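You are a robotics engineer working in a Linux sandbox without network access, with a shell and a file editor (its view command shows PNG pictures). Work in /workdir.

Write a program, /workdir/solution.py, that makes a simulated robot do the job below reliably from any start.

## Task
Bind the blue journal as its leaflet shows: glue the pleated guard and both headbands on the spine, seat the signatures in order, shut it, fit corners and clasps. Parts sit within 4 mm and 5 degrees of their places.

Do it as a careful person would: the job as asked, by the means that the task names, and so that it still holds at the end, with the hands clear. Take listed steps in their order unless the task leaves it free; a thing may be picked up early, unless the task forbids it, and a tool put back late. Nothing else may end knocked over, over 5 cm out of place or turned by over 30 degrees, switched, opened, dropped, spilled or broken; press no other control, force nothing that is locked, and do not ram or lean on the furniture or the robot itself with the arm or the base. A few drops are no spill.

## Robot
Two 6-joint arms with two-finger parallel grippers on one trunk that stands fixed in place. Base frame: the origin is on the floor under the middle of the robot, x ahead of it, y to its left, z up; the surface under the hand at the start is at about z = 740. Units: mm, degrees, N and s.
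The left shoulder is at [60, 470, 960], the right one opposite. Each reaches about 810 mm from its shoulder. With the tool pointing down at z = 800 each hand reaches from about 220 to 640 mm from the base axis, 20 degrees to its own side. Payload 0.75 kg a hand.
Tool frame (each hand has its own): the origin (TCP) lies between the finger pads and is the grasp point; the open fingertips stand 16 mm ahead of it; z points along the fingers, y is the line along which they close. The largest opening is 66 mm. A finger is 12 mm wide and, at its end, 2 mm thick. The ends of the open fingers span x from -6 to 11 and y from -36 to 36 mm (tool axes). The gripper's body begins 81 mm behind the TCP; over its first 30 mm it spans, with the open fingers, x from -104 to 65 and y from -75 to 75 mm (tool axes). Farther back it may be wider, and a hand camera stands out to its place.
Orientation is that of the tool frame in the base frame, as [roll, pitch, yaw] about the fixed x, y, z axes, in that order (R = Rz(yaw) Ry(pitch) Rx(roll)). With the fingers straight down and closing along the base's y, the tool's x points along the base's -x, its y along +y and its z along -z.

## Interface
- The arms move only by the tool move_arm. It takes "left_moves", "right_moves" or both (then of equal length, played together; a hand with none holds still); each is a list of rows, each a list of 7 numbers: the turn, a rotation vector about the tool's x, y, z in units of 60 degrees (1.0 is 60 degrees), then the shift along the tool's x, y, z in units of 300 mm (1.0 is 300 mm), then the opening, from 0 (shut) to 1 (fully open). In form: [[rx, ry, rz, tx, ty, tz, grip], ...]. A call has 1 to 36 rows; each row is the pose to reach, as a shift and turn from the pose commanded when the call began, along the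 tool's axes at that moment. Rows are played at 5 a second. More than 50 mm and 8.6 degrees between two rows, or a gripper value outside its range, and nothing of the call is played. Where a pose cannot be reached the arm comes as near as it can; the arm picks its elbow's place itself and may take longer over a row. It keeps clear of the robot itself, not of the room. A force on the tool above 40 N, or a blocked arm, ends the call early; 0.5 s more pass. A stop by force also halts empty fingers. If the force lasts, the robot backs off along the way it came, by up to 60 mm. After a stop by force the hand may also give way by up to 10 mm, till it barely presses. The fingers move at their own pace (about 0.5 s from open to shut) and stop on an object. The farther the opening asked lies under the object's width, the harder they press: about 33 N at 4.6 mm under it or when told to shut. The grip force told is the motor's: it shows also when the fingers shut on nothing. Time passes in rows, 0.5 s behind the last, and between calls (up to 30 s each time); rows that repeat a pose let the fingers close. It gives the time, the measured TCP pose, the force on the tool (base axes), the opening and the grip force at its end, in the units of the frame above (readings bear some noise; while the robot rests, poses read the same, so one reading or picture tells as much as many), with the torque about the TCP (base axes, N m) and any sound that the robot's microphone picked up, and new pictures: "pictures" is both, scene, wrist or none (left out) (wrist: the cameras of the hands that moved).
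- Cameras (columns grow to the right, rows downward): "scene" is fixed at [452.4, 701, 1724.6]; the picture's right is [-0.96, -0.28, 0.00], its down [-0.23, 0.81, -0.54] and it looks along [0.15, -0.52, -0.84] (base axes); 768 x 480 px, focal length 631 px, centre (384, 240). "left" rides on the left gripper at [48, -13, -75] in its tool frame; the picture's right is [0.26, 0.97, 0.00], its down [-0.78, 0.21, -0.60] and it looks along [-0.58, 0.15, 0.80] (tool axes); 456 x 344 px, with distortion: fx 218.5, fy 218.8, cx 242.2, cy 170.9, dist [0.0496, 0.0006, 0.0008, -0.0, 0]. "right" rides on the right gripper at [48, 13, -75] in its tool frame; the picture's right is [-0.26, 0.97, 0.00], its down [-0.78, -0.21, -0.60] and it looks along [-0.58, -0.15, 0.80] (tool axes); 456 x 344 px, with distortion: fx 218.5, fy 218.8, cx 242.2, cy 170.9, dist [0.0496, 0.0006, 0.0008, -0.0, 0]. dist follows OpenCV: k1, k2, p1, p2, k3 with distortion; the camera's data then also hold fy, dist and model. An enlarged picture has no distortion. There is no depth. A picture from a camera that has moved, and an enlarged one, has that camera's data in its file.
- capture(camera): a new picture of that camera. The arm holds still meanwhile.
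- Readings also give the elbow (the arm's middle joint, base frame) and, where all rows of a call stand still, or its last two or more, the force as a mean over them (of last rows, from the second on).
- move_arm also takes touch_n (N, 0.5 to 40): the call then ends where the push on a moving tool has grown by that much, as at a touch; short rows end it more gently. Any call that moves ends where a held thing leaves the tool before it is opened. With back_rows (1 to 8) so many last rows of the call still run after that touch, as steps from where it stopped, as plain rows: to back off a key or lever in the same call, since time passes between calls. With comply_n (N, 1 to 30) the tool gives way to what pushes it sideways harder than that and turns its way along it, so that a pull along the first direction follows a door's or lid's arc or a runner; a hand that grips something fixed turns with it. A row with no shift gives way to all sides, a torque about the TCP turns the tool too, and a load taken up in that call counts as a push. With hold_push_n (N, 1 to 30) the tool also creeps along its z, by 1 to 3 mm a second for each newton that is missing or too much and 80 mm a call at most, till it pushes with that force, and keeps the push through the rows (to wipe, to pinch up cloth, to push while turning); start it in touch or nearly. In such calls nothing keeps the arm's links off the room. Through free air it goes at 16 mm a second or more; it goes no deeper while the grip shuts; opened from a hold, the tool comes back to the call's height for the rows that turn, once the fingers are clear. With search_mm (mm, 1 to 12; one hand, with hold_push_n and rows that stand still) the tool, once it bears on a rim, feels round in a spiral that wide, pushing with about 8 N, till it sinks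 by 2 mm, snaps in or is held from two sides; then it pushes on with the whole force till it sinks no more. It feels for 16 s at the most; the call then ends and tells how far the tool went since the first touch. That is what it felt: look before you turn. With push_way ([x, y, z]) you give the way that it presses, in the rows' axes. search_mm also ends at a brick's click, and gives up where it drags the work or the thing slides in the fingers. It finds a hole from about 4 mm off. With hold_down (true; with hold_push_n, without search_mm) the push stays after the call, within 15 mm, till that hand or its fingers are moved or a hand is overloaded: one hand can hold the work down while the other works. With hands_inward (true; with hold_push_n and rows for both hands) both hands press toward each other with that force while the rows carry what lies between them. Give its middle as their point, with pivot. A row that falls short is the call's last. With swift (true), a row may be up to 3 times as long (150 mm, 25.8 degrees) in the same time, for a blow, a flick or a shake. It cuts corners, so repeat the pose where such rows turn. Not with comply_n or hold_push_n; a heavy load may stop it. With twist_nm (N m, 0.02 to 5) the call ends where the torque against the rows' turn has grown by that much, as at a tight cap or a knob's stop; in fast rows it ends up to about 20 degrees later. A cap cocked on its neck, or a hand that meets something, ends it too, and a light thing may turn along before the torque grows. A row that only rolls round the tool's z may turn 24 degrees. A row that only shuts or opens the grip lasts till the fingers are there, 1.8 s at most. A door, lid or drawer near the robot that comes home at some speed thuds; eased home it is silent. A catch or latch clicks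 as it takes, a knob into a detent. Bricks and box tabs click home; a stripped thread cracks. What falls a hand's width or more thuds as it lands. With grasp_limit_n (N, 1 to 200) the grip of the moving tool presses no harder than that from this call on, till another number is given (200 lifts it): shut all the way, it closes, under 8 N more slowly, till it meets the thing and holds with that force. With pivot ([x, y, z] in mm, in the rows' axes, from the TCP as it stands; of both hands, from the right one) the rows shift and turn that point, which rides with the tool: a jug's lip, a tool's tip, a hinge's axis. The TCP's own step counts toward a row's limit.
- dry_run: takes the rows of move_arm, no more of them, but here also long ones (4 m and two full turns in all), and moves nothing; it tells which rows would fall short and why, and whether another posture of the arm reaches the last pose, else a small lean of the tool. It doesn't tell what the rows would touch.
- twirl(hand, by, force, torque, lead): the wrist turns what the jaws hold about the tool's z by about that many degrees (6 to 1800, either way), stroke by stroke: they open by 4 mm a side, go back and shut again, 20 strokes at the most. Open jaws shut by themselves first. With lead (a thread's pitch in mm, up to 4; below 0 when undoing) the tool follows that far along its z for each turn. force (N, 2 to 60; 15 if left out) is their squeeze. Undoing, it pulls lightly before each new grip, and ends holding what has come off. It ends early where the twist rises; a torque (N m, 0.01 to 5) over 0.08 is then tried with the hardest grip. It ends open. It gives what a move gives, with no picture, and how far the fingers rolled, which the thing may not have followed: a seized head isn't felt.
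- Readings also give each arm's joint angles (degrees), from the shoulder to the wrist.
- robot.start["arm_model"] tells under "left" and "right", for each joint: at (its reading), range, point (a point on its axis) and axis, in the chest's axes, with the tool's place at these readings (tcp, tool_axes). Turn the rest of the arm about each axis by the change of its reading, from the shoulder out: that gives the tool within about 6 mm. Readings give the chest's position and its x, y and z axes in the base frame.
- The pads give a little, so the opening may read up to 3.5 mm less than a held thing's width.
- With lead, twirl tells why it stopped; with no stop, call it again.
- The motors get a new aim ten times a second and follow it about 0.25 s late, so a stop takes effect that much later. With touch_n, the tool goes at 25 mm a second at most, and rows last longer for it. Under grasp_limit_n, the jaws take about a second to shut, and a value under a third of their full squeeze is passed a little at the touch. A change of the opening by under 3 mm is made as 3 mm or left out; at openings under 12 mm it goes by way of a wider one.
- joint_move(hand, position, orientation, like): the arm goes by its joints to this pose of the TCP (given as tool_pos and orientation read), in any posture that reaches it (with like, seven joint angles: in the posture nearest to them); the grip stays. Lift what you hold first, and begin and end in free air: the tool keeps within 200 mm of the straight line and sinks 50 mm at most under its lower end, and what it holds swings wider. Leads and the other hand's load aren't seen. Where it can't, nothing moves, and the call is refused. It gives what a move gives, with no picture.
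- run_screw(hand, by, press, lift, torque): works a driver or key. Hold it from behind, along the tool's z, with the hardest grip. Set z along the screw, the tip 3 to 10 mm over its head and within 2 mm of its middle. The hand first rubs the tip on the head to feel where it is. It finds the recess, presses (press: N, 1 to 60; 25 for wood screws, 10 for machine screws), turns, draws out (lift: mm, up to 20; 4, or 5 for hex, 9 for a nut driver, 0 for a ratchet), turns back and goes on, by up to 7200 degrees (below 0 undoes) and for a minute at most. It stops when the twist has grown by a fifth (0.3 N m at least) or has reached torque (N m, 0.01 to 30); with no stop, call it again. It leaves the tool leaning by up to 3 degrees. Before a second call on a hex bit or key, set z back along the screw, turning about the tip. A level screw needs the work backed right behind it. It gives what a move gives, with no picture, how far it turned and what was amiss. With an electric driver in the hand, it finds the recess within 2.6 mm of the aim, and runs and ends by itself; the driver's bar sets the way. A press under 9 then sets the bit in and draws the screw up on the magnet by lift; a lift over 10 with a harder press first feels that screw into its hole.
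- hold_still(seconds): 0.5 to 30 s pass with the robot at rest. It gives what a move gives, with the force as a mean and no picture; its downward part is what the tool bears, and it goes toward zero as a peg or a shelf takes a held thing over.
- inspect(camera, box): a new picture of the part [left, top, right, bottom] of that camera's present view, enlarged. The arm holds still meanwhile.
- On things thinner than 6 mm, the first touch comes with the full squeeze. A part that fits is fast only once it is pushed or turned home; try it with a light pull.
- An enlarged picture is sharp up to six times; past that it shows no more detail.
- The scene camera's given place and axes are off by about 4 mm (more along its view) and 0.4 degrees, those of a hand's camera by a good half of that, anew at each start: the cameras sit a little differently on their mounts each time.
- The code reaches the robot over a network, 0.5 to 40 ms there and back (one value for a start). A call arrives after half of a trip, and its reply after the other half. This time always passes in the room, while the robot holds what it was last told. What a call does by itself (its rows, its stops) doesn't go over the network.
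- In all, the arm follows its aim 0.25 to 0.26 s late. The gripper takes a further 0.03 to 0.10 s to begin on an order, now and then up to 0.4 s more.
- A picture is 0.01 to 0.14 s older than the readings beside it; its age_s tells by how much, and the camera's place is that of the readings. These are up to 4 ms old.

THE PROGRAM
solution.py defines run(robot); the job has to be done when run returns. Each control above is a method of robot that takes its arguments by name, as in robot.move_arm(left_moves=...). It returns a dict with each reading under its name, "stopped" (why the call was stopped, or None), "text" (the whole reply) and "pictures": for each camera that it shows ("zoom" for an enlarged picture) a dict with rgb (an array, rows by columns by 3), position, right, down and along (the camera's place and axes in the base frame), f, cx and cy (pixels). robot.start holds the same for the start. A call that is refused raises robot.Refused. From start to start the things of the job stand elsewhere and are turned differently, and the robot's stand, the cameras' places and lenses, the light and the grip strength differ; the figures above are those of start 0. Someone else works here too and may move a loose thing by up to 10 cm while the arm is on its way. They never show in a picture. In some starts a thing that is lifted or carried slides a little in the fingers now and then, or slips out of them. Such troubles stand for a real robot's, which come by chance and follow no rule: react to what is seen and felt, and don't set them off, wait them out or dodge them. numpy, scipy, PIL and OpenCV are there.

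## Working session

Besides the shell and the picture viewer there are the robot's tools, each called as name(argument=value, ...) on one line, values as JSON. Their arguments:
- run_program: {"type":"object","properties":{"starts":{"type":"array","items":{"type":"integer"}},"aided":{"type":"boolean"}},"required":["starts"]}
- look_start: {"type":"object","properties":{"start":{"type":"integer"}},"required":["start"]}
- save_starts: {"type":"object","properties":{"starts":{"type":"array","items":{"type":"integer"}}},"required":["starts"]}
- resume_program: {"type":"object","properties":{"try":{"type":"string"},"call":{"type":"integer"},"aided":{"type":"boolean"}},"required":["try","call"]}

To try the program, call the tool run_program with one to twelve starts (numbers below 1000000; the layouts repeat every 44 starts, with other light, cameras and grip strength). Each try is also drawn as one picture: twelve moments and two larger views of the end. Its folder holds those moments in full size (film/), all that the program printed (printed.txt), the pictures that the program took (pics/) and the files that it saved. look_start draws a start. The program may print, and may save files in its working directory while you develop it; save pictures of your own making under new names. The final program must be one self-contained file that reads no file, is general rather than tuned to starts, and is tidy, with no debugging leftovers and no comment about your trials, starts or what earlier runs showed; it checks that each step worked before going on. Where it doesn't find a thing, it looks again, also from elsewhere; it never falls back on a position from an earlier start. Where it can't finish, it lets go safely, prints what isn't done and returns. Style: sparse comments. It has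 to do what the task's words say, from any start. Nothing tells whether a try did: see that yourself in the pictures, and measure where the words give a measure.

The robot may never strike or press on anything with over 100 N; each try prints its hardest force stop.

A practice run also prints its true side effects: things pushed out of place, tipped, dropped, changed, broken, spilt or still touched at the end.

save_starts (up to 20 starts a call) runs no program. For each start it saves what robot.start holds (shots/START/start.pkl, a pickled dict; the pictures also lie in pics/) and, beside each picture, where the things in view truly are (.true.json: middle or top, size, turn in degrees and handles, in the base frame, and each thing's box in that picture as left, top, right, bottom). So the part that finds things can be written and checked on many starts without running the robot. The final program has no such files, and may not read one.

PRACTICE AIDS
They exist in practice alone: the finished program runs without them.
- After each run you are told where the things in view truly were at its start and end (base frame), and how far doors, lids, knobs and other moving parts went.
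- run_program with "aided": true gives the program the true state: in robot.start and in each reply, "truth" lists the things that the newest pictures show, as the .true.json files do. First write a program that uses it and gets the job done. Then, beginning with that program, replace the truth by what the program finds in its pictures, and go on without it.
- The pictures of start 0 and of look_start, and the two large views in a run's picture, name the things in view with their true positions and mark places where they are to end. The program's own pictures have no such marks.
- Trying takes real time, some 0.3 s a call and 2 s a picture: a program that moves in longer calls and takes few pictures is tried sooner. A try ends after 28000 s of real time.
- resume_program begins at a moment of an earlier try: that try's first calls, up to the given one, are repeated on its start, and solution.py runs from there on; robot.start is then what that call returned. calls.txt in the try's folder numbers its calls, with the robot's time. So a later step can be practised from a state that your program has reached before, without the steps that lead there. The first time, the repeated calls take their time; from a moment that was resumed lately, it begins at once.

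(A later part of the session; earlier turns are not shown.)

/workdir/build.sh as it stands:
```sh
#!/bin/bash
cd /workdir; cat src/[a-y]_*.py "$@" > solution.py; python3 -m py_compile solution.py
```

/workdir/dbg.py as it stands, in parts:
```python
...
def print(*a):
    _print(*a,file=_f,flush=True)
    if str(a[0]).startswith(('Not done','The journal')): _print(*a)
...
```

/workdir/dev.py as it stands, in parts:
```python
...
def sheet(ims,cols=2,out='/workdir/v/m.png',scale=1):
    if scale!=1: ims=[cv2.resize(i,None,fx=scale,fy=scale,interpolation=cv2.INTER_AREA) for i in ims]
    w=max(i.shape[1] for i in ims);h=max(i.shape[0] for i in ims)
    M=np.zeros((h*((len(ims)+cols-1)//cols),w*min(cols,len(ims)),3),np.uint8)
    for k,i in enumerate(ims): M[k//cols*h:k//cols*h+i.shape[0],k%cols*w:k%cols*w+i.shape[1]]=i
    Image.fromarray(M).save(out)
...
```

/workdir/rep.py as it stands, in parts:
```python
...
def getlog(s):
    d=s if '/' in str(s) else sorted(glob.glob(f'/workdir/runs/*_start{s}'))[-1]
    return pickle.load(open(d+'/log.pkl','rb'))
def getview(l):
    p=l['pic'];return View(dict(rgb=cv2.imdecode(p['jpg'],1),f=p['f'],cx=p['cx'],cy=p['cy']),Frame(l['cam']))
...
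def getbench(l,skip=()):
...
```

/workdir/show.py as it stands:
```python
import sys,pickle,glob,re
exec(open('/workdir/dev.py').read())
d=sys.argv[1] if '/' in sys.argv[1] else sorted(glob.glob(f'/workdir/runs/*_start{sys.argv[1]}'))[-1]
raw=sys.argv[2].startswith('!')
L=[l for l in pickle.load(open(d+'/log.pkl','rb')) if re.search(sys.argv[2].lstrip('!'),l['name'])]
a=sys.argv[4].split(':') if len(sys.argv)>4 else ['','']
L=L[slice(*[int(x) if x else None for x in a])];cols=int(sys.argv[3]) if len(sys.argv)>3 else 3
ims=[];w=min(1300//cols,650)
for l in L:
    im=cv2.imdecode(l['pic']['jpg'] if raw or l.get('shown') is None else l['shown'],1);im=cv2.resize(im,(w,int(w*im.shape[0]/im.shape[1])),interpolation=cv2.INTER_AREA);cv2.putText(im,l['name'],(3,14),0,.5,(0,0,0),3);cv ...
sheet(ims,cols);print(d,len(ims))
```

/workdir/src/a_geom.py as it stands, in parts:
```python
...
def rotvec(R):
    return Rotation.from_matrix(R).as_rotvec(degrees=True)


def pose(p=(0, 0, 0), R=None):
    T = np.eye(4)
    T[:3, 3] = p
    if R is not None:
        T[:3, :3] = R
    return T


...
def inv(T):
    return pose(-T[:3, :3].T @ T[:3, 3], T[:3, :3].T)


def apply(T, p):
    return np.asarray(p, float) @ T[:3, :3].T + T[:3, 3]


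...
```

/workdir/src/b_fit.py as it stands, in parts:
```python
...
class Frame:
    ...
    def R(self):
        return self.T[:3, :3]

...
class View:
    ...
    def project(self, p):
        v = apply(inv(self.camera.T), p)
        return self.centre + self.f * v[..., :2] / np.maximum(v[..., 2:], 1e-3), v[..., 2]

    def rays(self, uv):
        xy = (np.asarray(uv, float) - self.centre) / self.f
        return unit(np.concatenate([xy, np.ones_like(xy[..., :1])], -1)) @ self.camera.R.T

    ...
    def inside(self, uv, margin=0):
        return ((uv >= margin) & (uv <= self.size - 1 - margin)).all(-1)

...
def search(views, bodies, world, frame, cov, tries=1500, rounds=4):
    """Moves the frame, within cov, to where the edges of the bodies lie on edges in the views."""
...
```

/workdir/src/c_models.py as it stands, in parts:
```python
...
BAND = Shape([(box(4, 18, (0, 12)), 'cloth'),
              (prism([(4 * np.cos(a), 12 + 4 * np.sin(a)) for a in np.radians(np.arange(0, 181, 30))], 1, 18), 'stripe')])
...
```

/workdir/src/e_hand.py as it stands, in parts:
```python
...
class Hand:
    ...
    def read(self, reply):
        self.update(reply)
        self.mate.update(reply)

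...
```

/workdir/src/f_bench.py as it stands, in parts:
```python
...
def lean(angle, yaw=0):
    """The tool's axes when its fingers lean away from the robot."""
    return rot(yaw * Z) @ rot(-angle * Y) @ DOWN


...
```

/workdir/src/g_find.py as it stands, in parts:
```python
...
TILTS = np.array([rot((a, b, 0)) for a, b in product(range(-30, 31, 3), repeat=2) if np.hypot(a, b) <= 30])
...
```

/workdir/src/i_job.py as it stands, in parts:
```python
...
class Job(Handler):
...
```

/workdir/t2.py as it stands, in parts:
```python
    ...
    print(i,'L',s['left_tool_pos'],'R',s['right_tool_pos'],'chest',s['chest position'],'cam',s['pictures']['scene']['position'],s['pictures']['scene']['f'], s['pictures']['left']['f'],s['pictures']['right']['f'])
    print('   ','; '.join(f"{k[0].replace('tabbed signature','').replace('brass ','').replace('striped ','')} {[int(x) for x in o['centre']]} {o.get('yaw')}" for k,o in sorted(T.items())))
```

View /workdir/v/m.png

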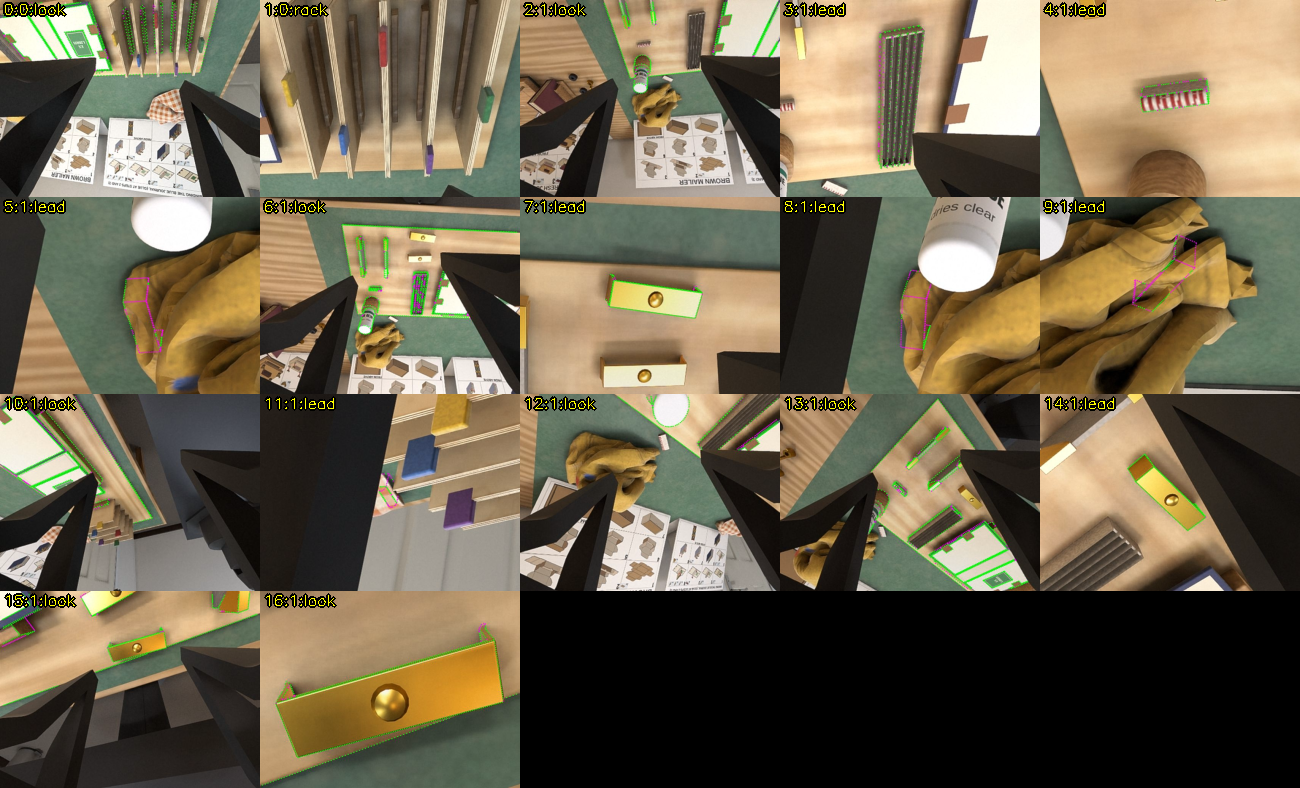

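```bash
cd /workdir; ./lg 14 '==|Trouble|  at|>>|plan what=head|take|lead|second|parts|lower|STRAY|drag|fitted|seat|bring' 150 | awk '/== 3 /{s=1} /== 5 /{s=0} /== 7 /{s=1} /== 10 /{s=0} !s' | head -90
```

```text
== 0 finding the binding board call 0 clock 0 cpu 0
== 1 tidying the parts call 19 clock 13 cpu 2
  lead 3 0.79 [24.9 -185.0] pleated guard [24.4 -186.0 -16.4] y92 T0
  lead 4 0.58 [-42.3 -408.3] headband [-33.4 -410.9 -32.0] y147 T82
  lead 5 0.30 [226.5 -402.1] clasp [242.4 -405.7 -22.2] y174 T0
  second 7 0.59 [-33.4 -410.9] headband [-33.7 -409.8 -29.1] y147 T82
  lead 9 0.70 [-120.7 -369.8] headband [-120.6 -368.4 -18.0] y6 T0
  lead 10 0.70 [-144.1 -204.2] clasp [-145.1 -200.4 -14.2] y85 T0
  lead 11 0.61 [-92.7 -200.8] clasp [-95.2 -200.7 -14.2] y94 T0
  plan what=headband n=446 cost=9.96 awk=6.15 slants=[41.6 40.0] at=[-4.5 0 10.0] open=44
Trouble: the headband has to be taken in another way
  plan what=headband n=618
  plan what=headband n=2195
  plan what=headband n=0
  plan what=headband n=0
  plan what=headband n=0
  plan what=headband n=0
  parts pleated guard [24.4 -186.0 -16.4] y92 T0; headband [-33.5 -409.8 -31.5] y147 T74; headband [-120.6 -368.4 -18.0] y6 T0; clasp [-145.1 -200.4 -
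== 2 laying out guard and headbands call 55 clock 64 cpu 19
  drag miss=[0.3 0.6 0 0 0 0] p=[365.3 0.6 774.0]
  lead 23 0.46 [35.7 -400.1] headband [40.0 -399.1 -25.3] y1 T131
  second 25 0.48 [40.0 -399.1] headband [41.3 -398.2 -29.1] y180 T84
  plan what=headband n=574 cost=9.54 awk=4.36 slants=[20.0 20.0] at=[4.0 0 13.0] open=56
  plan what=headband n=240
  plan what=headband n=1124 cost=6.27 awk=3.85 slants=[25.0 25.0] at=[-2.0 0 10.0] open=56
  plan what=headband n=332 cost=10.01 awk=4.99 slants=[43.7 40.0] at=[-4.0 0 10.0] open=56
== 5 a headband call 261 clock 324 cpu 40
  plan what=headband n=574 cost=10.14 awk=4.25 slants=[20.0 20.0] at=[4.0 0 15.0] open=56
  plan what=headband n=240
  take miss=[-0.5 0.8 0.1 0.2 0 0.2] end=[0.9 0 0.8 -0.1 -0.2 -0.2] up=8 gap=34.60
  bring miss=[-0.9 -0.9 -2.5 -0.3 0.3 -0.1]
  >> 316 move_arm stopped in row 3 (right hand): the force on the tool changed by as much as was asked
  lower miss=[-0.2 -0.9 0.7 -0.2 0 0]
  fitted what=headband share=0.63 mm=0.46 degrees=2.39
== 6 a headband call 322 clock 394 cpu 47
  plan what=headband n=334 cost=10.04 awk=5.01 slants=[43.7 40.0] at=[-4.0 0 10.0] open=56
  take miss=[0.5 0.6 0.1 0.2 0.3 -0.2] end=[-1.6 -0.2 -0.5 0 0.5 -0.2] up=8 gap=34.60
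  bring miss=[0.3 -0.1 -0.3 0 0.1 0.1]
  >> REFUSED joint_move it found no way there; nothing moved
  >> 361 move_arm stopped in row 5 (right hand): the force on the tool changed by as much as was asked (hand on the robot's body)
  >> 362 move_arm stopped in row 6 (right hand): the force on the tool changed by as much as was asked (hand on the robot's body)
  lower miss=[0.2 2.1 11.0 0.4 -0.3 0.4]
  STRAYED what=headband was=0.25 now=0.37
  fitted what=headband share=0.37 mm=2.73 degrees=7.83
== 10 the blue signature call 525 clock 618 cpu 70
  take miss=[-0.1 0.6 -0.2 0.2 -0.1 0] end=[0.2 0 0.4 -0.1 0.1 0.1] up=8 gap=4
  STRAYED what=pleated guard was=0.58 now=0.70
  bring miss=[0.1 0.4 -0.5 0 0 0.2]
  seat miss=[0.1 -0.6 2.7 0 -0.1 0]
  seated share=0.74 mm=2.90 degrees=1.89 d=[-2.6 -0.6 0 1.2 0.3 -1.5]
== 11 the purple signature call 576 clock 672 cpu 75
  take miss=[0 0.1 -0.1 0.1 -0.1 0] end=[-0.3 0 -0.1 -0.3 0.2 0.5] up=8 gap=4
  STRAYED what=pleated guard was=0.51 now=0.76
  bring miss=[0.1 -0.1 0.6 -0.3 0 0]
  seat miss=[2.6 -5.7 15.3 -1.0 -1.4 -0.8]
  seated share=0.79 mm=15.40 degrees=1.02 d=[-1.7 -1.3 15.2 -0.2 -0.8 -0.6]
  at seat:1797
Trouble: the purple signature does not sit right
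== 11 the purple signature call 646 clock 759 cpu 83
  take miss=[0.1 0.3 -0.7 0 0.2 0.1] end=[0.5 0.7 2.5 0 0.2 0.3] up=8 gap=4
  bring miss=[-0.2 -0.1 0.3 -0.1 0.1 0.1]
  seat miss=[-1.7 1.0 2.3 0.1 0 -0.1]
  seated share=0.73 mm=5.52 degrees=3.74 d=[-3.7 -2.5 0.4 2.0 0.3 -3.1]
  at seat:1797
Trouble: the purple signature does not sit right
== 11 the purple signature call 707 clock 831 cpu 93
  take miss=[-0.3 -0.3 -0.6 0 0.2 0.2] end=[-0.7 -0.5 0.3 0 0.4 -0.2] up=8 gap=4
  bring miss=[0.4 0.2 -0.4 -0.1 0 0.2]
  seat miss=[-0.5 -2.3 2.1 -0.4 -0.3 -0.6]
  seated share=0.76 mm=5.14 degrees=1.16 d=[-2.5 -4.6 1.5 0.1 1.2 0.1]
  at seat:1797
Trouble: the purple signature does not sit right
== 11 the purple signature call 768 clock 898 cpu 102
  take miss=[0.3 0.4 0.5 -0.1 0 0.2] end=[0.3 0 1.8 -0.4 0 0.4] up=8 gap=4
  bring miss=[-0.5 0.2 -0.2 0 -0.4 0.1]
  seat miss=[0.2 -1.8 0.9 -0.1 -0.3 -0.3]
  seated share=0.73 mm=7.30 degrees=1.90 d=[-2.6 -5.8 1.2 1.4 1.1 -0.7]
  at seat:1797
Trouble: the purple signature does not sit right
== 11 the purple signature call 829 clock 972 cpu 114
  take miss=[0.2 0.3 0.1 -0.3 0 0] end=[0.1 0.9 1.9 -0.1 0.2 0] up=8 gap=4
  bring miss=[0 0 0.3 -0.2 -0.1 0.2]
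  seat miss=[0.7 -4.4 11.8 -0.6 -1.2 -0.9]
  seated share=0.75 mm=9.96 degrees=4.38 d=[0.3 -3.2 8.1 1.8 -4.0 0.3]
  at seat:1797
Trouble: the purple signature does not sit right
  drag miss=[1.0 -2.1 0 0 0 0] p=[455.8 112.2 774.0]
== end clock 1101 cpu 125
```

```bash
cd /workdir; ./lg 14 'look|seat|STRAY|==' 250 '== 7 ' 'Trouble: the purple' | sed -E 's/\| tool \[[^]]*\] ?//g; s/ [a-z]+ signature 0/ sig 0/; s/pleated //' | grep -vE '^  look[0-9]+ [0-9.]+ \| sig [^|]*$' | cut -c1-190 | head -36
```

```text
== 7 the red signature call 368 clock 452 cpu 56
  look101 0.83 | sig 0.77 [-0.1 -1.4 0.9 1.2 0.4 0.9] | case 0.85 [-0.3 0.2 0 0 0 0.2] | guard 0.81 [0 -0.1 0 -0.1 0 0]
  look105 0.81 | sig 0.78 [0 -0.1 0.4 0.1 -0.1 -0.1] | case 0.82 [-0.1 0 0 0 0 0] | guard 0.67 [0 -0.3 0 -0.1 0 0.1]
  seat miss=[0.6 -0.2 1.3 0 0.1 -0.3]
  look109 0.8 | sig 0.76 [-0.8 0.6 -2.4 1.8 -0.2 -0.5] | case 0.80 [0.2 -0.7 0 0 0 0.3]
  seated share=0.76 mm=1.69 degrees=2.04 d=[-0.1 0.4 -1.1 1.8 -0.1 -0.9]
== 8 the yellow signature call 421 clock 515 cpu 61
  look117 0.83 | sig 0.74 [-0.6 1.0 0.6 -0.6 -0.1 -1.0] | case 0.87 [0.1 0 0 0 0 0] | guard 0.83 [0 0 0 0 0 0]
  look121 0.83 | sig 0.70 [0.1 0 0 0.1 0.1 0.1] | case 0.87 [0 -0.2 0 0 0 0] | guard 0.81 [0 0 0 0 0 0]
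  seat miss=[0.4 0.1 1.0 -0.2 0.1 0.1]
  look125 0.84 | sig 0.73 [-0.2 0.1 -2.0 3.3 0.2 -0.6] | case 0.84 [0 1.0 0 0 0 -0.1]
  seated share=0.73 mm=2.92 degrees=3.23 d=[0.2 0.3 -1.1 3.2 0.3 -0.5]
== 9 the green signature call 468 clock 559 cpu 66
  look133 0.79 | sig 0.70 [-0.4 0.9 -0.6 -0.5 -0.3 -0.3] | case 0.82 [0.3 0.2 0 0 0 0] | guard 0.70 [0.1 0 0 0 0 0]
  look137 0.81 | sig 0.74 [0.1 -0.2 0 0.1 0.2 0.1] | case 0.83 [0 -0.2 0 0 0 0] | guard 0.69 [0.1 -0.1 0.1 0 0 -0.1]
  seat miss=[0.5 -0.2 0.5 -0.1 -0.2 0.2]
  look141 0.8 | sig 0.77 [-2.0 -1.8 -1.6 -1.2 1.5 -0.6] | case 0.80 [0.1 0.7 0 0 0 0.3]
  seated share=0.77 mm=1.35 degrees=1.99 d=[-1.6 -2.0 -1.0 -1.4 1.4 -0.4]
== 10 the blue signature call 525 clock 618 cpu 70
  look149 0.8 | sig 0.71 [0.2 0.8 -1.3 -0.2 -0.4 -0.7] | case 0.82 [0.3 0.1 0 0 0 0.1] | guard 0.74 [0.1 0 0 0 0 0]
  STRAYED what=guard was=0.58 now=0.70
  look153 0.78 | sig 0.76 [0.2 -0.1 0.7 0.1 0.2 0] | case 0.78 [-0.1 -0.1 0 0 0 0] | guard 0.70 [1.4 1.5 -1.1 -0.4 1.0 1.3]
  seat miss=[0.1 -0.6 2.7 0 -0.1 0]
  look157 0.77 | sig 0.74 [-2.7 0.1 -2.8 1.2 0.4 -1.5] | case 0.77 [1.5 1.0 0 0 0 0.9]
  seated share=0.74 mm=2.90 degrees=1.89 d=[-2.6 -0.6 0 1.2 0.3 -1.5]
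== 11 the purple signature call 576 clock 672 cpu 75
  STRAYED what=guard was=0.51 now=0.76
  look165 0.79 | sig 0.74 [-0.1 0.3 0 0.5 0.4 0.5] | case 0.83 [0.4 0.8 0 0 0 0.1] | guard 0.76 [1.5 -0.2 0.3 -0.1 0.5 0.9]
  look169 0.77 | sig 0.69 [-0.6 0 0.9 0.1 -0.3 0.1] | case 0.79 [0.2 0.4 0 0 0 0] | guard 0.64 [1.1 -0.3 0 -2.5 -0.4 0]
  seat miss=[2.6 -5.7 15.3 -1.0 -1.4 -0.8]
  look173 0.81 | sig 0.79 [-4.0 4.6 0 0.9 0.5 0.3] | case 0.81 [-0.1 0.6 0 0 0 0.7]
  seated share=0.79 mm=15.40 degrees=1.02 d=[-1.7 -1.3 15.2 -0.2 -0.8 -0.6]
  at seat:1797
```

```bash
cd /workdir; python3 show.py 14 '^(151|153|167|169|171|173):' 3 | tail -1
```

```text
/workdir/runs/034_start14 6
```

View /workdir/v/m.png

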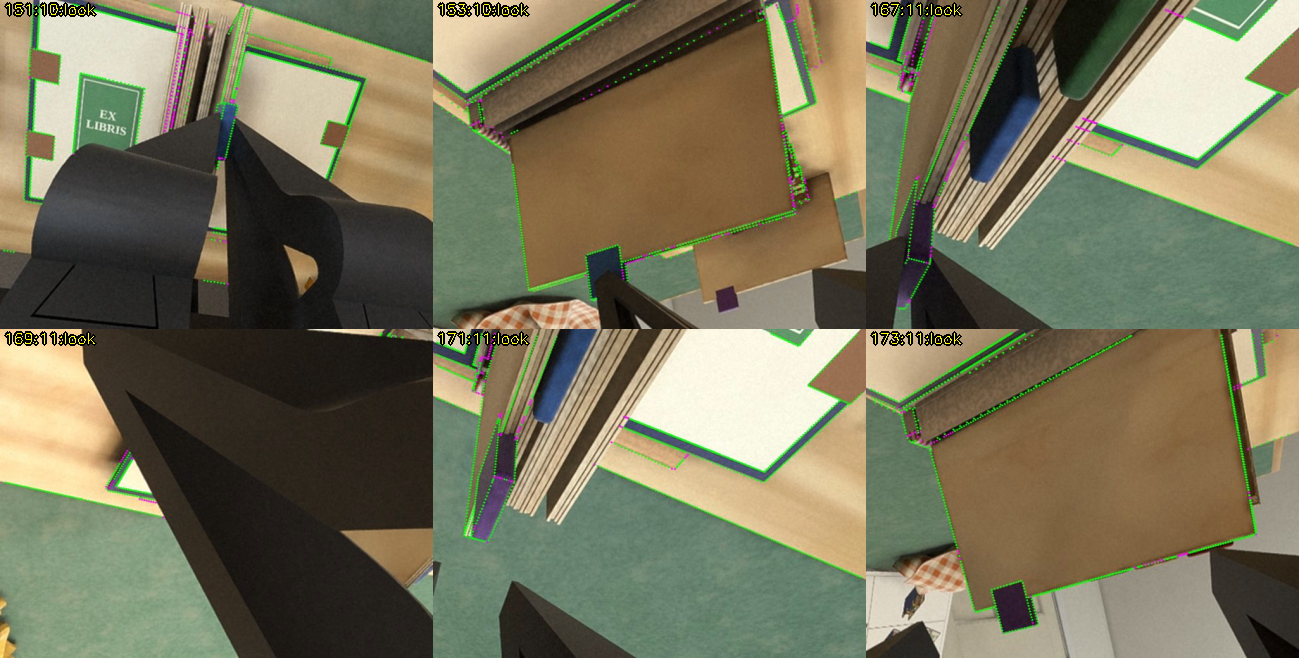

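```bash
cd /workdir; for s in 1 4 17; do ./lg $s '  T .*(signature|guard|headband)' | sed -E 's/  T //; s/ tabbed signature//; s/\.0//g; s/striped |pleated //' | tr '\n' ';'; echo; ./lg $s 'seated' | sed -E 's/.*d=//' | tr '\n' ' '; echo; done; ./lg 17 '==|Trouble|  at|>>|plan|take|lower|STRAY|drag|fitted|square|cover|bring' 150 '== 12' | head -48
```

```text
guard [501, 63, 784] -87 0 ;headband [583, 68, 782] -87 0 ;headband [420, 59, 782] -87 2 ;red [500, 77, 830] -87 0 ;yellow [500, 70, 830] -87 0 ;green [500, 64, 830] -87 1 ;blue [500, 58, 830] -87 3 ;purple [501, 48, 830] -87 0 ;
[5.4 1.0 5.4 1.2 -5.3 -0.9] [-0.5 0.8 -0.6 1.1 -0.3 -1.0] [-1.1 -2.0 -0.7 -0.7 0.3 -0.5] [-2.3 0.1 -0.9 0.4 0.7 -0.7] [-0.4 0.7 -0.9 2.4 -0.1 -0.1] [-1.6 0.2 -0.9 0.3 0.1 -1.9] 
guard [504, 118, 784] -89 0 ;headband [420, 115, 782] 92 4 ;headband [585, 121, 782] -89 6 ;red [504, 135, 830] -89 3 ;yellow [504, 128, 830] -89 3 ;green [503, 120, 830] -89 3 ;blue [504, 111, 830] -89 0 ;purple [503, 102, 830] -89 2 ;
[0.7 0.7 -0.8 1.0 -0.3 -0.9] [0.7 0.4 -1.2 3.0 0.3 -0.5] [-2.4 -2.7 -1.3 -0.1 1.5 -0.5] [1.1 1.1 -2.0 1.9 0.2 -0.2] [-1.3 -0.6 -1.0 0 0.2 -0.8] 
guard [503, 16, 784] -89 0 ;headband [586, 18, 782] 91 8 ;headband [423, 15, 782] 91 0 ;red [502, 30, 830] -89 0 ;yellow [503, 22, 830] -89 0 ;green [503, 15, 830] -89 0 ;blue [503, 8, 830] -89 0 ;purple [504, 1, 830] -89 0 ;
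[-0.3 0 -1.2 0.2 -0.2 -0.8] [-1.2 -0.3 -1.5 -0.2 0.4 -0.4] [-0.2 -0.3 -1.4 -0.3 0.2 -0.5] [0.3 0.7 -1.6 2.1 0.1 -0.1] [1.3 3.2 -1.3 0.1 -0.2 -3.3] 
== 12 shutting the front board call 698 clock 822 cpu 84
  cover share=0.82 angle=07 true [0, 0]
  cover share=0.86 angle=89.72 true [89.7, 0]
== 13 shutting the back board call 718 clock 860 cpu 85
  cover share=0.83 angle=0.18 true [89.7, 0]
  cover share=0.82 angle=89.67 true [89.6, 89.5]
== 14 squaring the boards call 734 clock 891 cpu 87
  square angles=[89.6 89.2] true [89.6, 89.5]
== 15 a clasp call 737 clock 896 cpu 88
  plan what=clasp n=31
  plan what=clasp n=40
  plan what=clasp n=1809 cost=1.36 awk=1.36 slants=[0 0] at=[0 0 -6.0] open=66
  take miss=[-0.4 0.5 -0.3 -0.1 0.1 0.3] end=[-0.3 1.6 1.0 0.3 -0.1 0.2] up=14 gap=57.80
  >> 772 move_arm stopped in row 4 (right hand): the force on the tool changed by as much as was asked
  lower miss=[0 -0.4 0.5 -0.2 0 0]
  plan what=clasp n=34
  plan what=clasp n=40
  plan what=clasp n=1878 cost=1.24 awk=1.24 slants=[0 0] at=[0 0 -6.0] open=66
  take miss=[-0.5 -0.2 -0.8 0.1 -0.2 0] end=[-0.7 -0.1 0 0 -0.1 0.2] up=14 gap=57.60
  >> 799 move_arm stopped in row 4 (right hand): the force on the tool changed by as much as was asked
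  lower miss=[0.3 0.3 0.5 -0.1 -0.1 0.3]
  plan what=clasp n=17
  plan what=clasp n=40
  plan what=clasp n=1755 cost=1.23 awk=1.23 slants=[0 0] at=[0 0 -6.0] open=66
  take miss=[0.5 0.3 0.2 0.2 0.1 0] end=[-0.4 1.3 1.2 0.2 -0.1 0.5] up=14 gap=57.80
  >> 827 move_arm stopped in row 4 (right hand): the force on the tool changed by as much as was asked
  lower miss=[-0.7 -0.1 0.9 0 0.1 -0.2]
  plan what=clasp n=40
  plan what=clasp n=40
  plan what=clasp n=1132 cost=1.21 awk=1.21 slants=[0 0] at=[0 0 -6.0] open=66
  take miss=[0 -0.4 -0.8 0.1 0.2 -0.2] end=[0.4 0.2 1.4 -0.2 -0.2 -0.1] up=14 gap=57.80
  >> 856 move_arm stopped in row 4 (right hand): the force on the tool changed by as much as was asked
  lower miss=[0.8 0.4 0.7 0.4 -0.2 -0.1]
  at ready:1623 < fetch:1665 < fit:1716 < fit_clasp:1765
Trouble: there is no way to take the part
== 15 a clasp call 871 clock 1059 cpu 103
  plan what=clasp n=40
  plan what=clasp n=40
  plan what=clasp n=1607 cost=1.22 awk=1.22 slants=[0 0] at=[0 0 -6.0] open=66
  take miss=[0.2 -0.4 -0.4 -0.1 -0.2 0] end=[-0.2 0.2 0.6 0.1 0 0.5] up=14 gap=57.60
  >> 895 move_arm stopped in row 4 (right hand): the force on the tool changed by as much as was asked
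  lower miss=[0.5 0 0.5 0.1 -0.2 -0.1]
  plan what=clasp n=40
  plan what=clasp n=40
  plan what=clasp n=1124 cost=1.22 awk=1.22 slants=[0 0] at=[0 0 -6.0] open=66
  take miss=[-0.6 0 -0.3 -0.2 0 0] end=[-0.8 0.6 0.2 -0.1 0.1 0] up=14 gap=57.80
  >> 929 move_arm stopped in row 4 (right hand): the force on the tool changed by as much as was asked
  lower miss=[1.0 0.3 0.4 0.3 -0.3 -0.1]
```

```bash
cd /workdir; for s in 1 4; do ./lg $s '==|true|Trouble' 150 '== 12' | sed -E 's/call [0-9]+ //; s/cpu.*//; s/share=[0-9.]+ //; s/  fitted what=//' | tr '\n' ' ' | sed 's/== /\n/g'; echo; done;  for s in 1 4 17; do echo S$s; ./lg $s 'plan|take|lower|fitted|bring|>>' 150 '== 5 ' '== 7 '; done
```

```text
12 shutting the front board clock 880    cover angle=04 true [0, 0]   cover angle=89.65 true [89.6, 0] 
13 shutting the back board clock 913    cover angle=-0.13 true [89.6, 0]   cover angle=89.67 true [89.4, 89.8] 
14 squaring the boards clock 948    square angles=[89.5 89.5] true [89.4, 89.8] 
15 a clasp clock 956  clasp mm=0.35 degrees=0.75 true [90.0, 90.5] 
16 a clasp clock 1017  clasp mm=1.63 degrees=1.02 true [90.0, 90.4] 
17 a corner clock 1085  corner mm=2.27 degrees=1.14 true [90.0, 90.4] 
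18 a corner clock 1160  corner mm=1.46 degrees=1.28 true [90.0, 90.4] 
19 a corner clock 1220  corner mm=1.01 degrees=0.97 true [90.5, 89.7] 
20 a corner clock 1280  corner mm=1.24 degrees=0.78 true [90.5, 89.7] 
21 the last check of the boards clock 1345    square angles=[90.0 89.8] true [90.5, 89.7] 
end clock 1422  

12 shutting the front board clock 710    cover angle=0.12 true [0, 0]   cover angle=89.66 true [89.6, 0] 
13 shutting the back board clock 743    cover angle=-0.12 true [89.6, 0]   cover angle=90.51 true [89.5, 90.6] 
14 squaring the boards clock 774    square angles=[89.4 90.4] true [89.5, 90.6] 
15 a clasp clock 780  clasp mm=0.39 degrees=0.56 true [89.4, 90.9] 
16 a clasp clock 841  clasp mm=0.68 degrees=1.08 true [88.9, 91.4] 
17 a corner clock 906  corner mm=2.29 degrees=3.13 true [88.6, 91.7] 
18 a corner clock 970  corner mm=1.38 degrees=1.88 true [88.5, 91.5] 
19 a corner clock 1040  corner mm=1 degrees=1.77 true [88.0, 92.0] 
20 a corner clock 1101  corner mm=1.18 degrees=1.12 true [89.4, 90.2] 
21 the last check of the boards clock 1155    square angles=[89.2 89.9] true [89.4, 90.2] 
end clock 1235  
S1
  plan what=headband n=600 cost=10.93 awk=2.68 slants=[25.0 25.0] at=[4.0 0 15.0] open=56
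  plan what=headband n=585 cost=13.49 awk=8.60 slants=[20.0 20.0] at=[-4.0 0 15.0] open=56
  take miss=[0.2 0.2 -0.3 0 0 -0.2] end=[1.0 1.1 1.1 0.3 -0.2 0.1] up=8 gap=34.80
  bring miss=[-0.5 0.2 -0.3 0.1 0 -0.1]
  >> 380 move_arm stopped in row 3 (right hand): the force on the tool changed by as much as was asked
  lower miss=[1.2 0.5 0.5 0.2 -0.2 0.3]
  fitted what=headband share=0.66 mm=0.80 degrees=2.36
  plan what=headband n=1143 cost=5.43 awk=3.76 slants=[5.0 5.0] at=[2.0 0 10.0] open=56
  take miss=[-0.2 -0.1 -0.8 0 0.1 -0.1] end=[-0.1 -0.3 0.5 -0.2 -0.2 -0.1] up=22 gap=34.80
  bring miss=[0.3 0.4 -0.7 0.2 -0.2 -0.1]
  >> 424 move_arm stopped in row 3 (right hand): the force on the tool changed by as much as was asked
  lower miss=[-0.8 -1.4 -0.2 -0.4 0.1 0.1]
  fitted what=headband share=0.60 mm=1.55 degrees=4.19
S4
  plan what=headband n=638 cost=9.61 awk=1.88 slants=[20.0 20.0] at=[-4.0 0 15.0] open=56
  plan what=headband n=109 cost=12.09 awk=3.27 slants=[20.0 20.0] at=[4.0 0 15.0] open=56
  take miss=[-0.1 0.6 -0.2 0.3 0.3 -0.1] end=[1.5 2.0 1.7 0.6 -0.2 0.1] up=8 gap=34.80
  bring miss=[-0.3 0 -0.9 0.1 0 -0.2]
  >> 331 move_arm stopped in row 2 (right hand): the force on the tool changed by as much as was asked
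  lower miss=[-0.6 -0.3 0.5 -0.3 0.1 0.1]
  fitted what=headband share=0.61 mm=0.54 degrees=2.15
  plan what=headband n=331 cost=3.13 awk=1.67 slants=[5.0 5.0] at=[-2.0 0 10.0] open=56
  take miss=[-0.4 -0.7 -0.5 0.1 0.3 0.1] end=[1.6 -0.8 0.5 -0.2 0 0] up=8 gap=34.80
  bring miss=[-0.3 0.1 -0.5 0.2 -0.3 0]
  >> 383 move_arm stopped in row 1 (right hand): the force on the tool changed by as much as was asked
  lower miss=[-0.5 -1.6 0.5 -0.4 0.1 0]
  fitted what=headband share=0.65 mm=1.67 degrees=2.42
S17
  plan what=headband n=213
  plan what=headband n=528 cost=16 awk=4.04 slants=[30.0 30.0] at=[4.0 0 15.0] open=56
  take miss=[-0.1 -0.5 -0.1 -0.2 0 0] end=[-0.7 -2.1 0.1 -0.3 0 -0.3] up=8 gap=34.80
  bring miss=[0.3 0 -0.5 0 0 0]
  >> 390 move_arm stopped in row 3 (right hand): the force on the tool changed by as much as was asked
  lower miss=[0.6 0.3 0.4 0 -0.3 -0.1]
  fitted what=headband share=0.64 mm=1.90 degrees=1.67
  plan what=headband n=808 cost=3.34 awk=1.31 slants=[10.0 10.0] at=[-2.0 0 10.0] open=56
  take miss=[0 0.4 0.4 0.1 0 0.1] end=[-0.6 1.2 0.4 0.2 0 0.1] up=8 gap=34.80
  bring miss=[-0.4 0.3 -0.3 -0.3 -0.1 0]
  >> 435 move_arm stopped in row 3 (right hand): the force on the tool changed by as much as was asked
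  lower miss=[1.2 0 0 0.3 0 -0.3]
  fitted what=headband share=0.71 mm=2.31 degrees=1.48
```

```bash
cd /workdir; cat > t41.py <<'EOF'
exec(open('rep.py').read())
import re
L=getlog(sys.argv[1]);ims=[];x=float(sys.argv[2]);names=[]
for l in L:
    if not re.search(sys.argv[3],l['name']) or ':look' not in l['name']: continue
    b=getbench(l);v=getview(l);p=apply(b.spine.T,[x,0,9]);uv,z=v.project(p)
    if z<20 or not v.inside(uv,10) or v.f/z<1.6: continue
    d=v.rays(uv[None])[0]
    if abs(d@b.spine.R[:,1])<.6: continue
    r=v.f/z*24;M=np.array([[110/r,0,110-uv[0]*110/r],[0,110/r,110-uv[1]*110/r]])
    up=v.project(p+10*Z)[0]-uv;M=np.vstack([cv2.getRotationMatrix2D((110,110),np.degrees(np.arctan2(up[0],-up[1])),1),[0,0,1]])[:2]@np.vstack([M,[0,0,1]])
    im=cv2.warpAffine(v.rgb,M,(220,220),flags=cv2.INTER_CUBIC);cv2.putText(im,l['name'],(3,14),0,.45,(255,255,0),1);ims.append(im)
print(len(ims));sheet(ims[:12],6)
EOF
python3 t41.py 17 82 ':(5|6|7|8|9|10|11):'
```

```text
15
```

View /workdir/v/m.png

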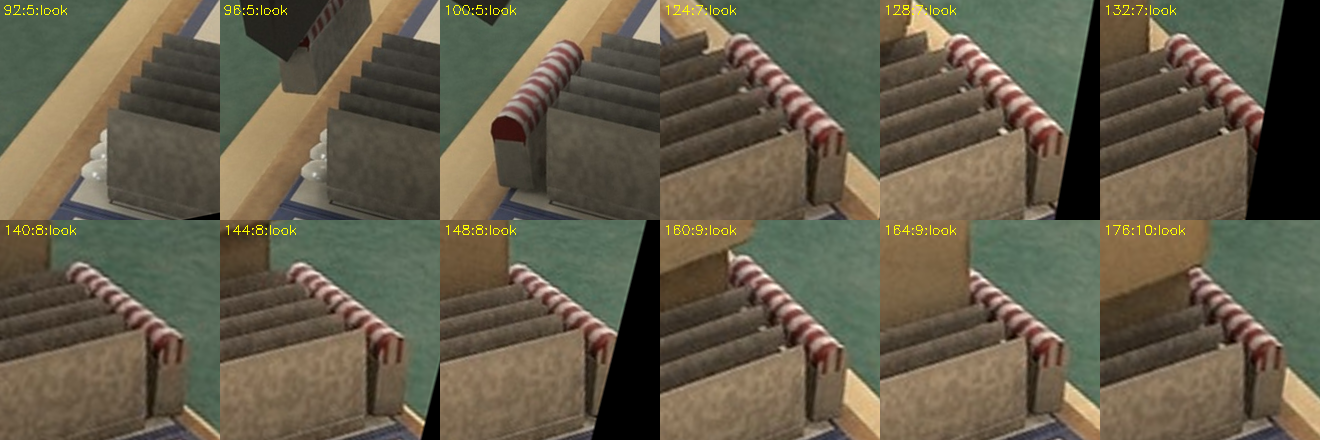

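```bash
cd /workdir
cat > x.py <<'EOF'
def run(robot):
    b=Job(robot);h=b.right;first=True
    for y in(-120,-40,40):
      for z in(790,880):
        out=[]
        for s in(0,20,40,55):
            lo,hi=120,400
            def ok(x):
                T=pose([x,y,z],lean(s));A=pose([400,y,z],lean(s));rows=[]
                for P in(A,T):
                    D=inv(h.told)@P;rows.append([*(rotvec(D[:3,:3])/60).tolist(),*(D[:3,3]/300).tolist(),1])
                return robot.dry_run(right_moves=rows)['text']
            if first: print(ok(400)[:300]);print(ok(140)[:500]);first=False
            while hi-lo>6:
                m=(lo+hi)/2;t=ok(m)
                if 'body' in t or 'itself' in t or 'short' in t: lo=m;why=t
                else: hi=m
            out.append(round(hi))
        print(y,z,out)
    print(why[:400])
EOF
./build.sh x.py
```

```text
(no output)
```

run_program(starts=[14])

```text
start 14: the program ran to its end; ended at 0 s after 146 calls; force stops 0; side effects: none; picture: runs/035_start14/film.png
truly, at the start (base frame, mm): pleated guard middle [477.0, -70.0, 757.0], turned -88.0 degrees; striped headband middle [332.0, -253.0, 756.0], turned -174.0 degrees; striped headband middle [419.0, -295.0, 744.0], turned -33.0 degrees; red tabbed signature middle [442.0, 389.0, 800.0], turned -90.0 degrees; yellow tabbed signature middle [442.0, 313.0, 800.0], turned -90.0 degrees; green tabbed signature middle [442.0, 465.0, 800.0], turned -90.0 degrees; blue tabbed signature middle [442.0, 351.0, 800.0], turned -90.0 degrees; purple tabbed signature middle [442.0, 427.0, 800.0], turned -90.0 degrees; brass corner middle [391.0, -170.0, 776.0], turned -90.0 degrees; brass corner middle [323.0, -170.0, 776.0], turned 90.0 degrees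; brass corner middle [391.0, -230.0, 776.0], turned -90.0 degrees; brass corner middle [323.0, -230.0, 776.0], turned 90.0 degrees; brass clasp middle [357.0, -85.0, 760.0], turned -86.0 degrees; brass clasp middle [307.0, -85.0, 760.0], turned -95.0 degrees; case back board middle [452.0, 36.0, 772.0], turned to -0.0 degrees (shut 90.0, open 0.0); blue journal case middle [452.0, 115.0, 772.0], turned -90.0 degrees
truly, at the end (base frame, mm): pleated guard middle [477.0, -70.0, 757.0], turned -88.0 degrees; striped headband middle [332.0, -253.0, 756.0], turned -174.0 degrees; striped headband middle [419.0, -295.0, 744.0], turned -33.0 degrees; red tabbed signature middle [442.0, 389.0, 800.0], turned -90.0 degrees; yellow tabbed signature middle [442.0, 313.0, 800.0], turned -90.0 degrees; green tabbed signature middle [442.0, 465.0, 800.0], turned -90.0 degrees; blue tabbed signature middle [442.0, 351.0, 800.0], turned -90.0 degrees; purple tabbed signature middle [442.0, 427.0, 800.0], turned -90.0 degrees; brass corner middle [391.0, -170.0, 776.0], turned -90.0 degrees; brass corner middle [323.0, -170.0, 776.0], turned 90.0 degrees; brass corner middle [391.0, -230.0, 776.0], turned -90.0 degrees; brass corner middle [323.0, -230.0, 776.0], turned 90.0 degrees; brass clasp middle [357.0, -85.0, 760.0], turned -86.0 degrees; brass clasp middle [307.0, -85.0, 760.0], turned -95.0 degrees; case back board middle [452.0, 36.0, 772.0], turned to -0.0 degrees (shut 90.0, open 0.0); blue journal case middle [452.0, 115.0, 772.0], turned -90.0 degrees
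truly, parts that move: case back board turns from 90 (shut) to 0 (open) degrees: -0 at the start, -0 to -0 on the way, -0 at the end
every row is in reach
right hand would fall short: row 2 (row 2: the arm would meet the robot's body; short by 58.0 mm and 0.0 degrees; no clear posture reaches the last pose from here)
-120 790 [194, 216, 278, 282]
-120 880 [124, 124, 124, 124]
-40 790 [194, 216, 278, 282]
-40 880 [124, 124, 124, 124]
40 790 [400, 216, 278, 282]
40 880 [400, 124, 124, 124]
right hand would fall short: row 1, 2 (row 1: the arm is stretched; short by 48.0 mm and 0.0 degrees; no clear posture reaches the last pose from here; it does with the tool turned by [30.0, 0.0, 0.0] degrees about the base axes)
```

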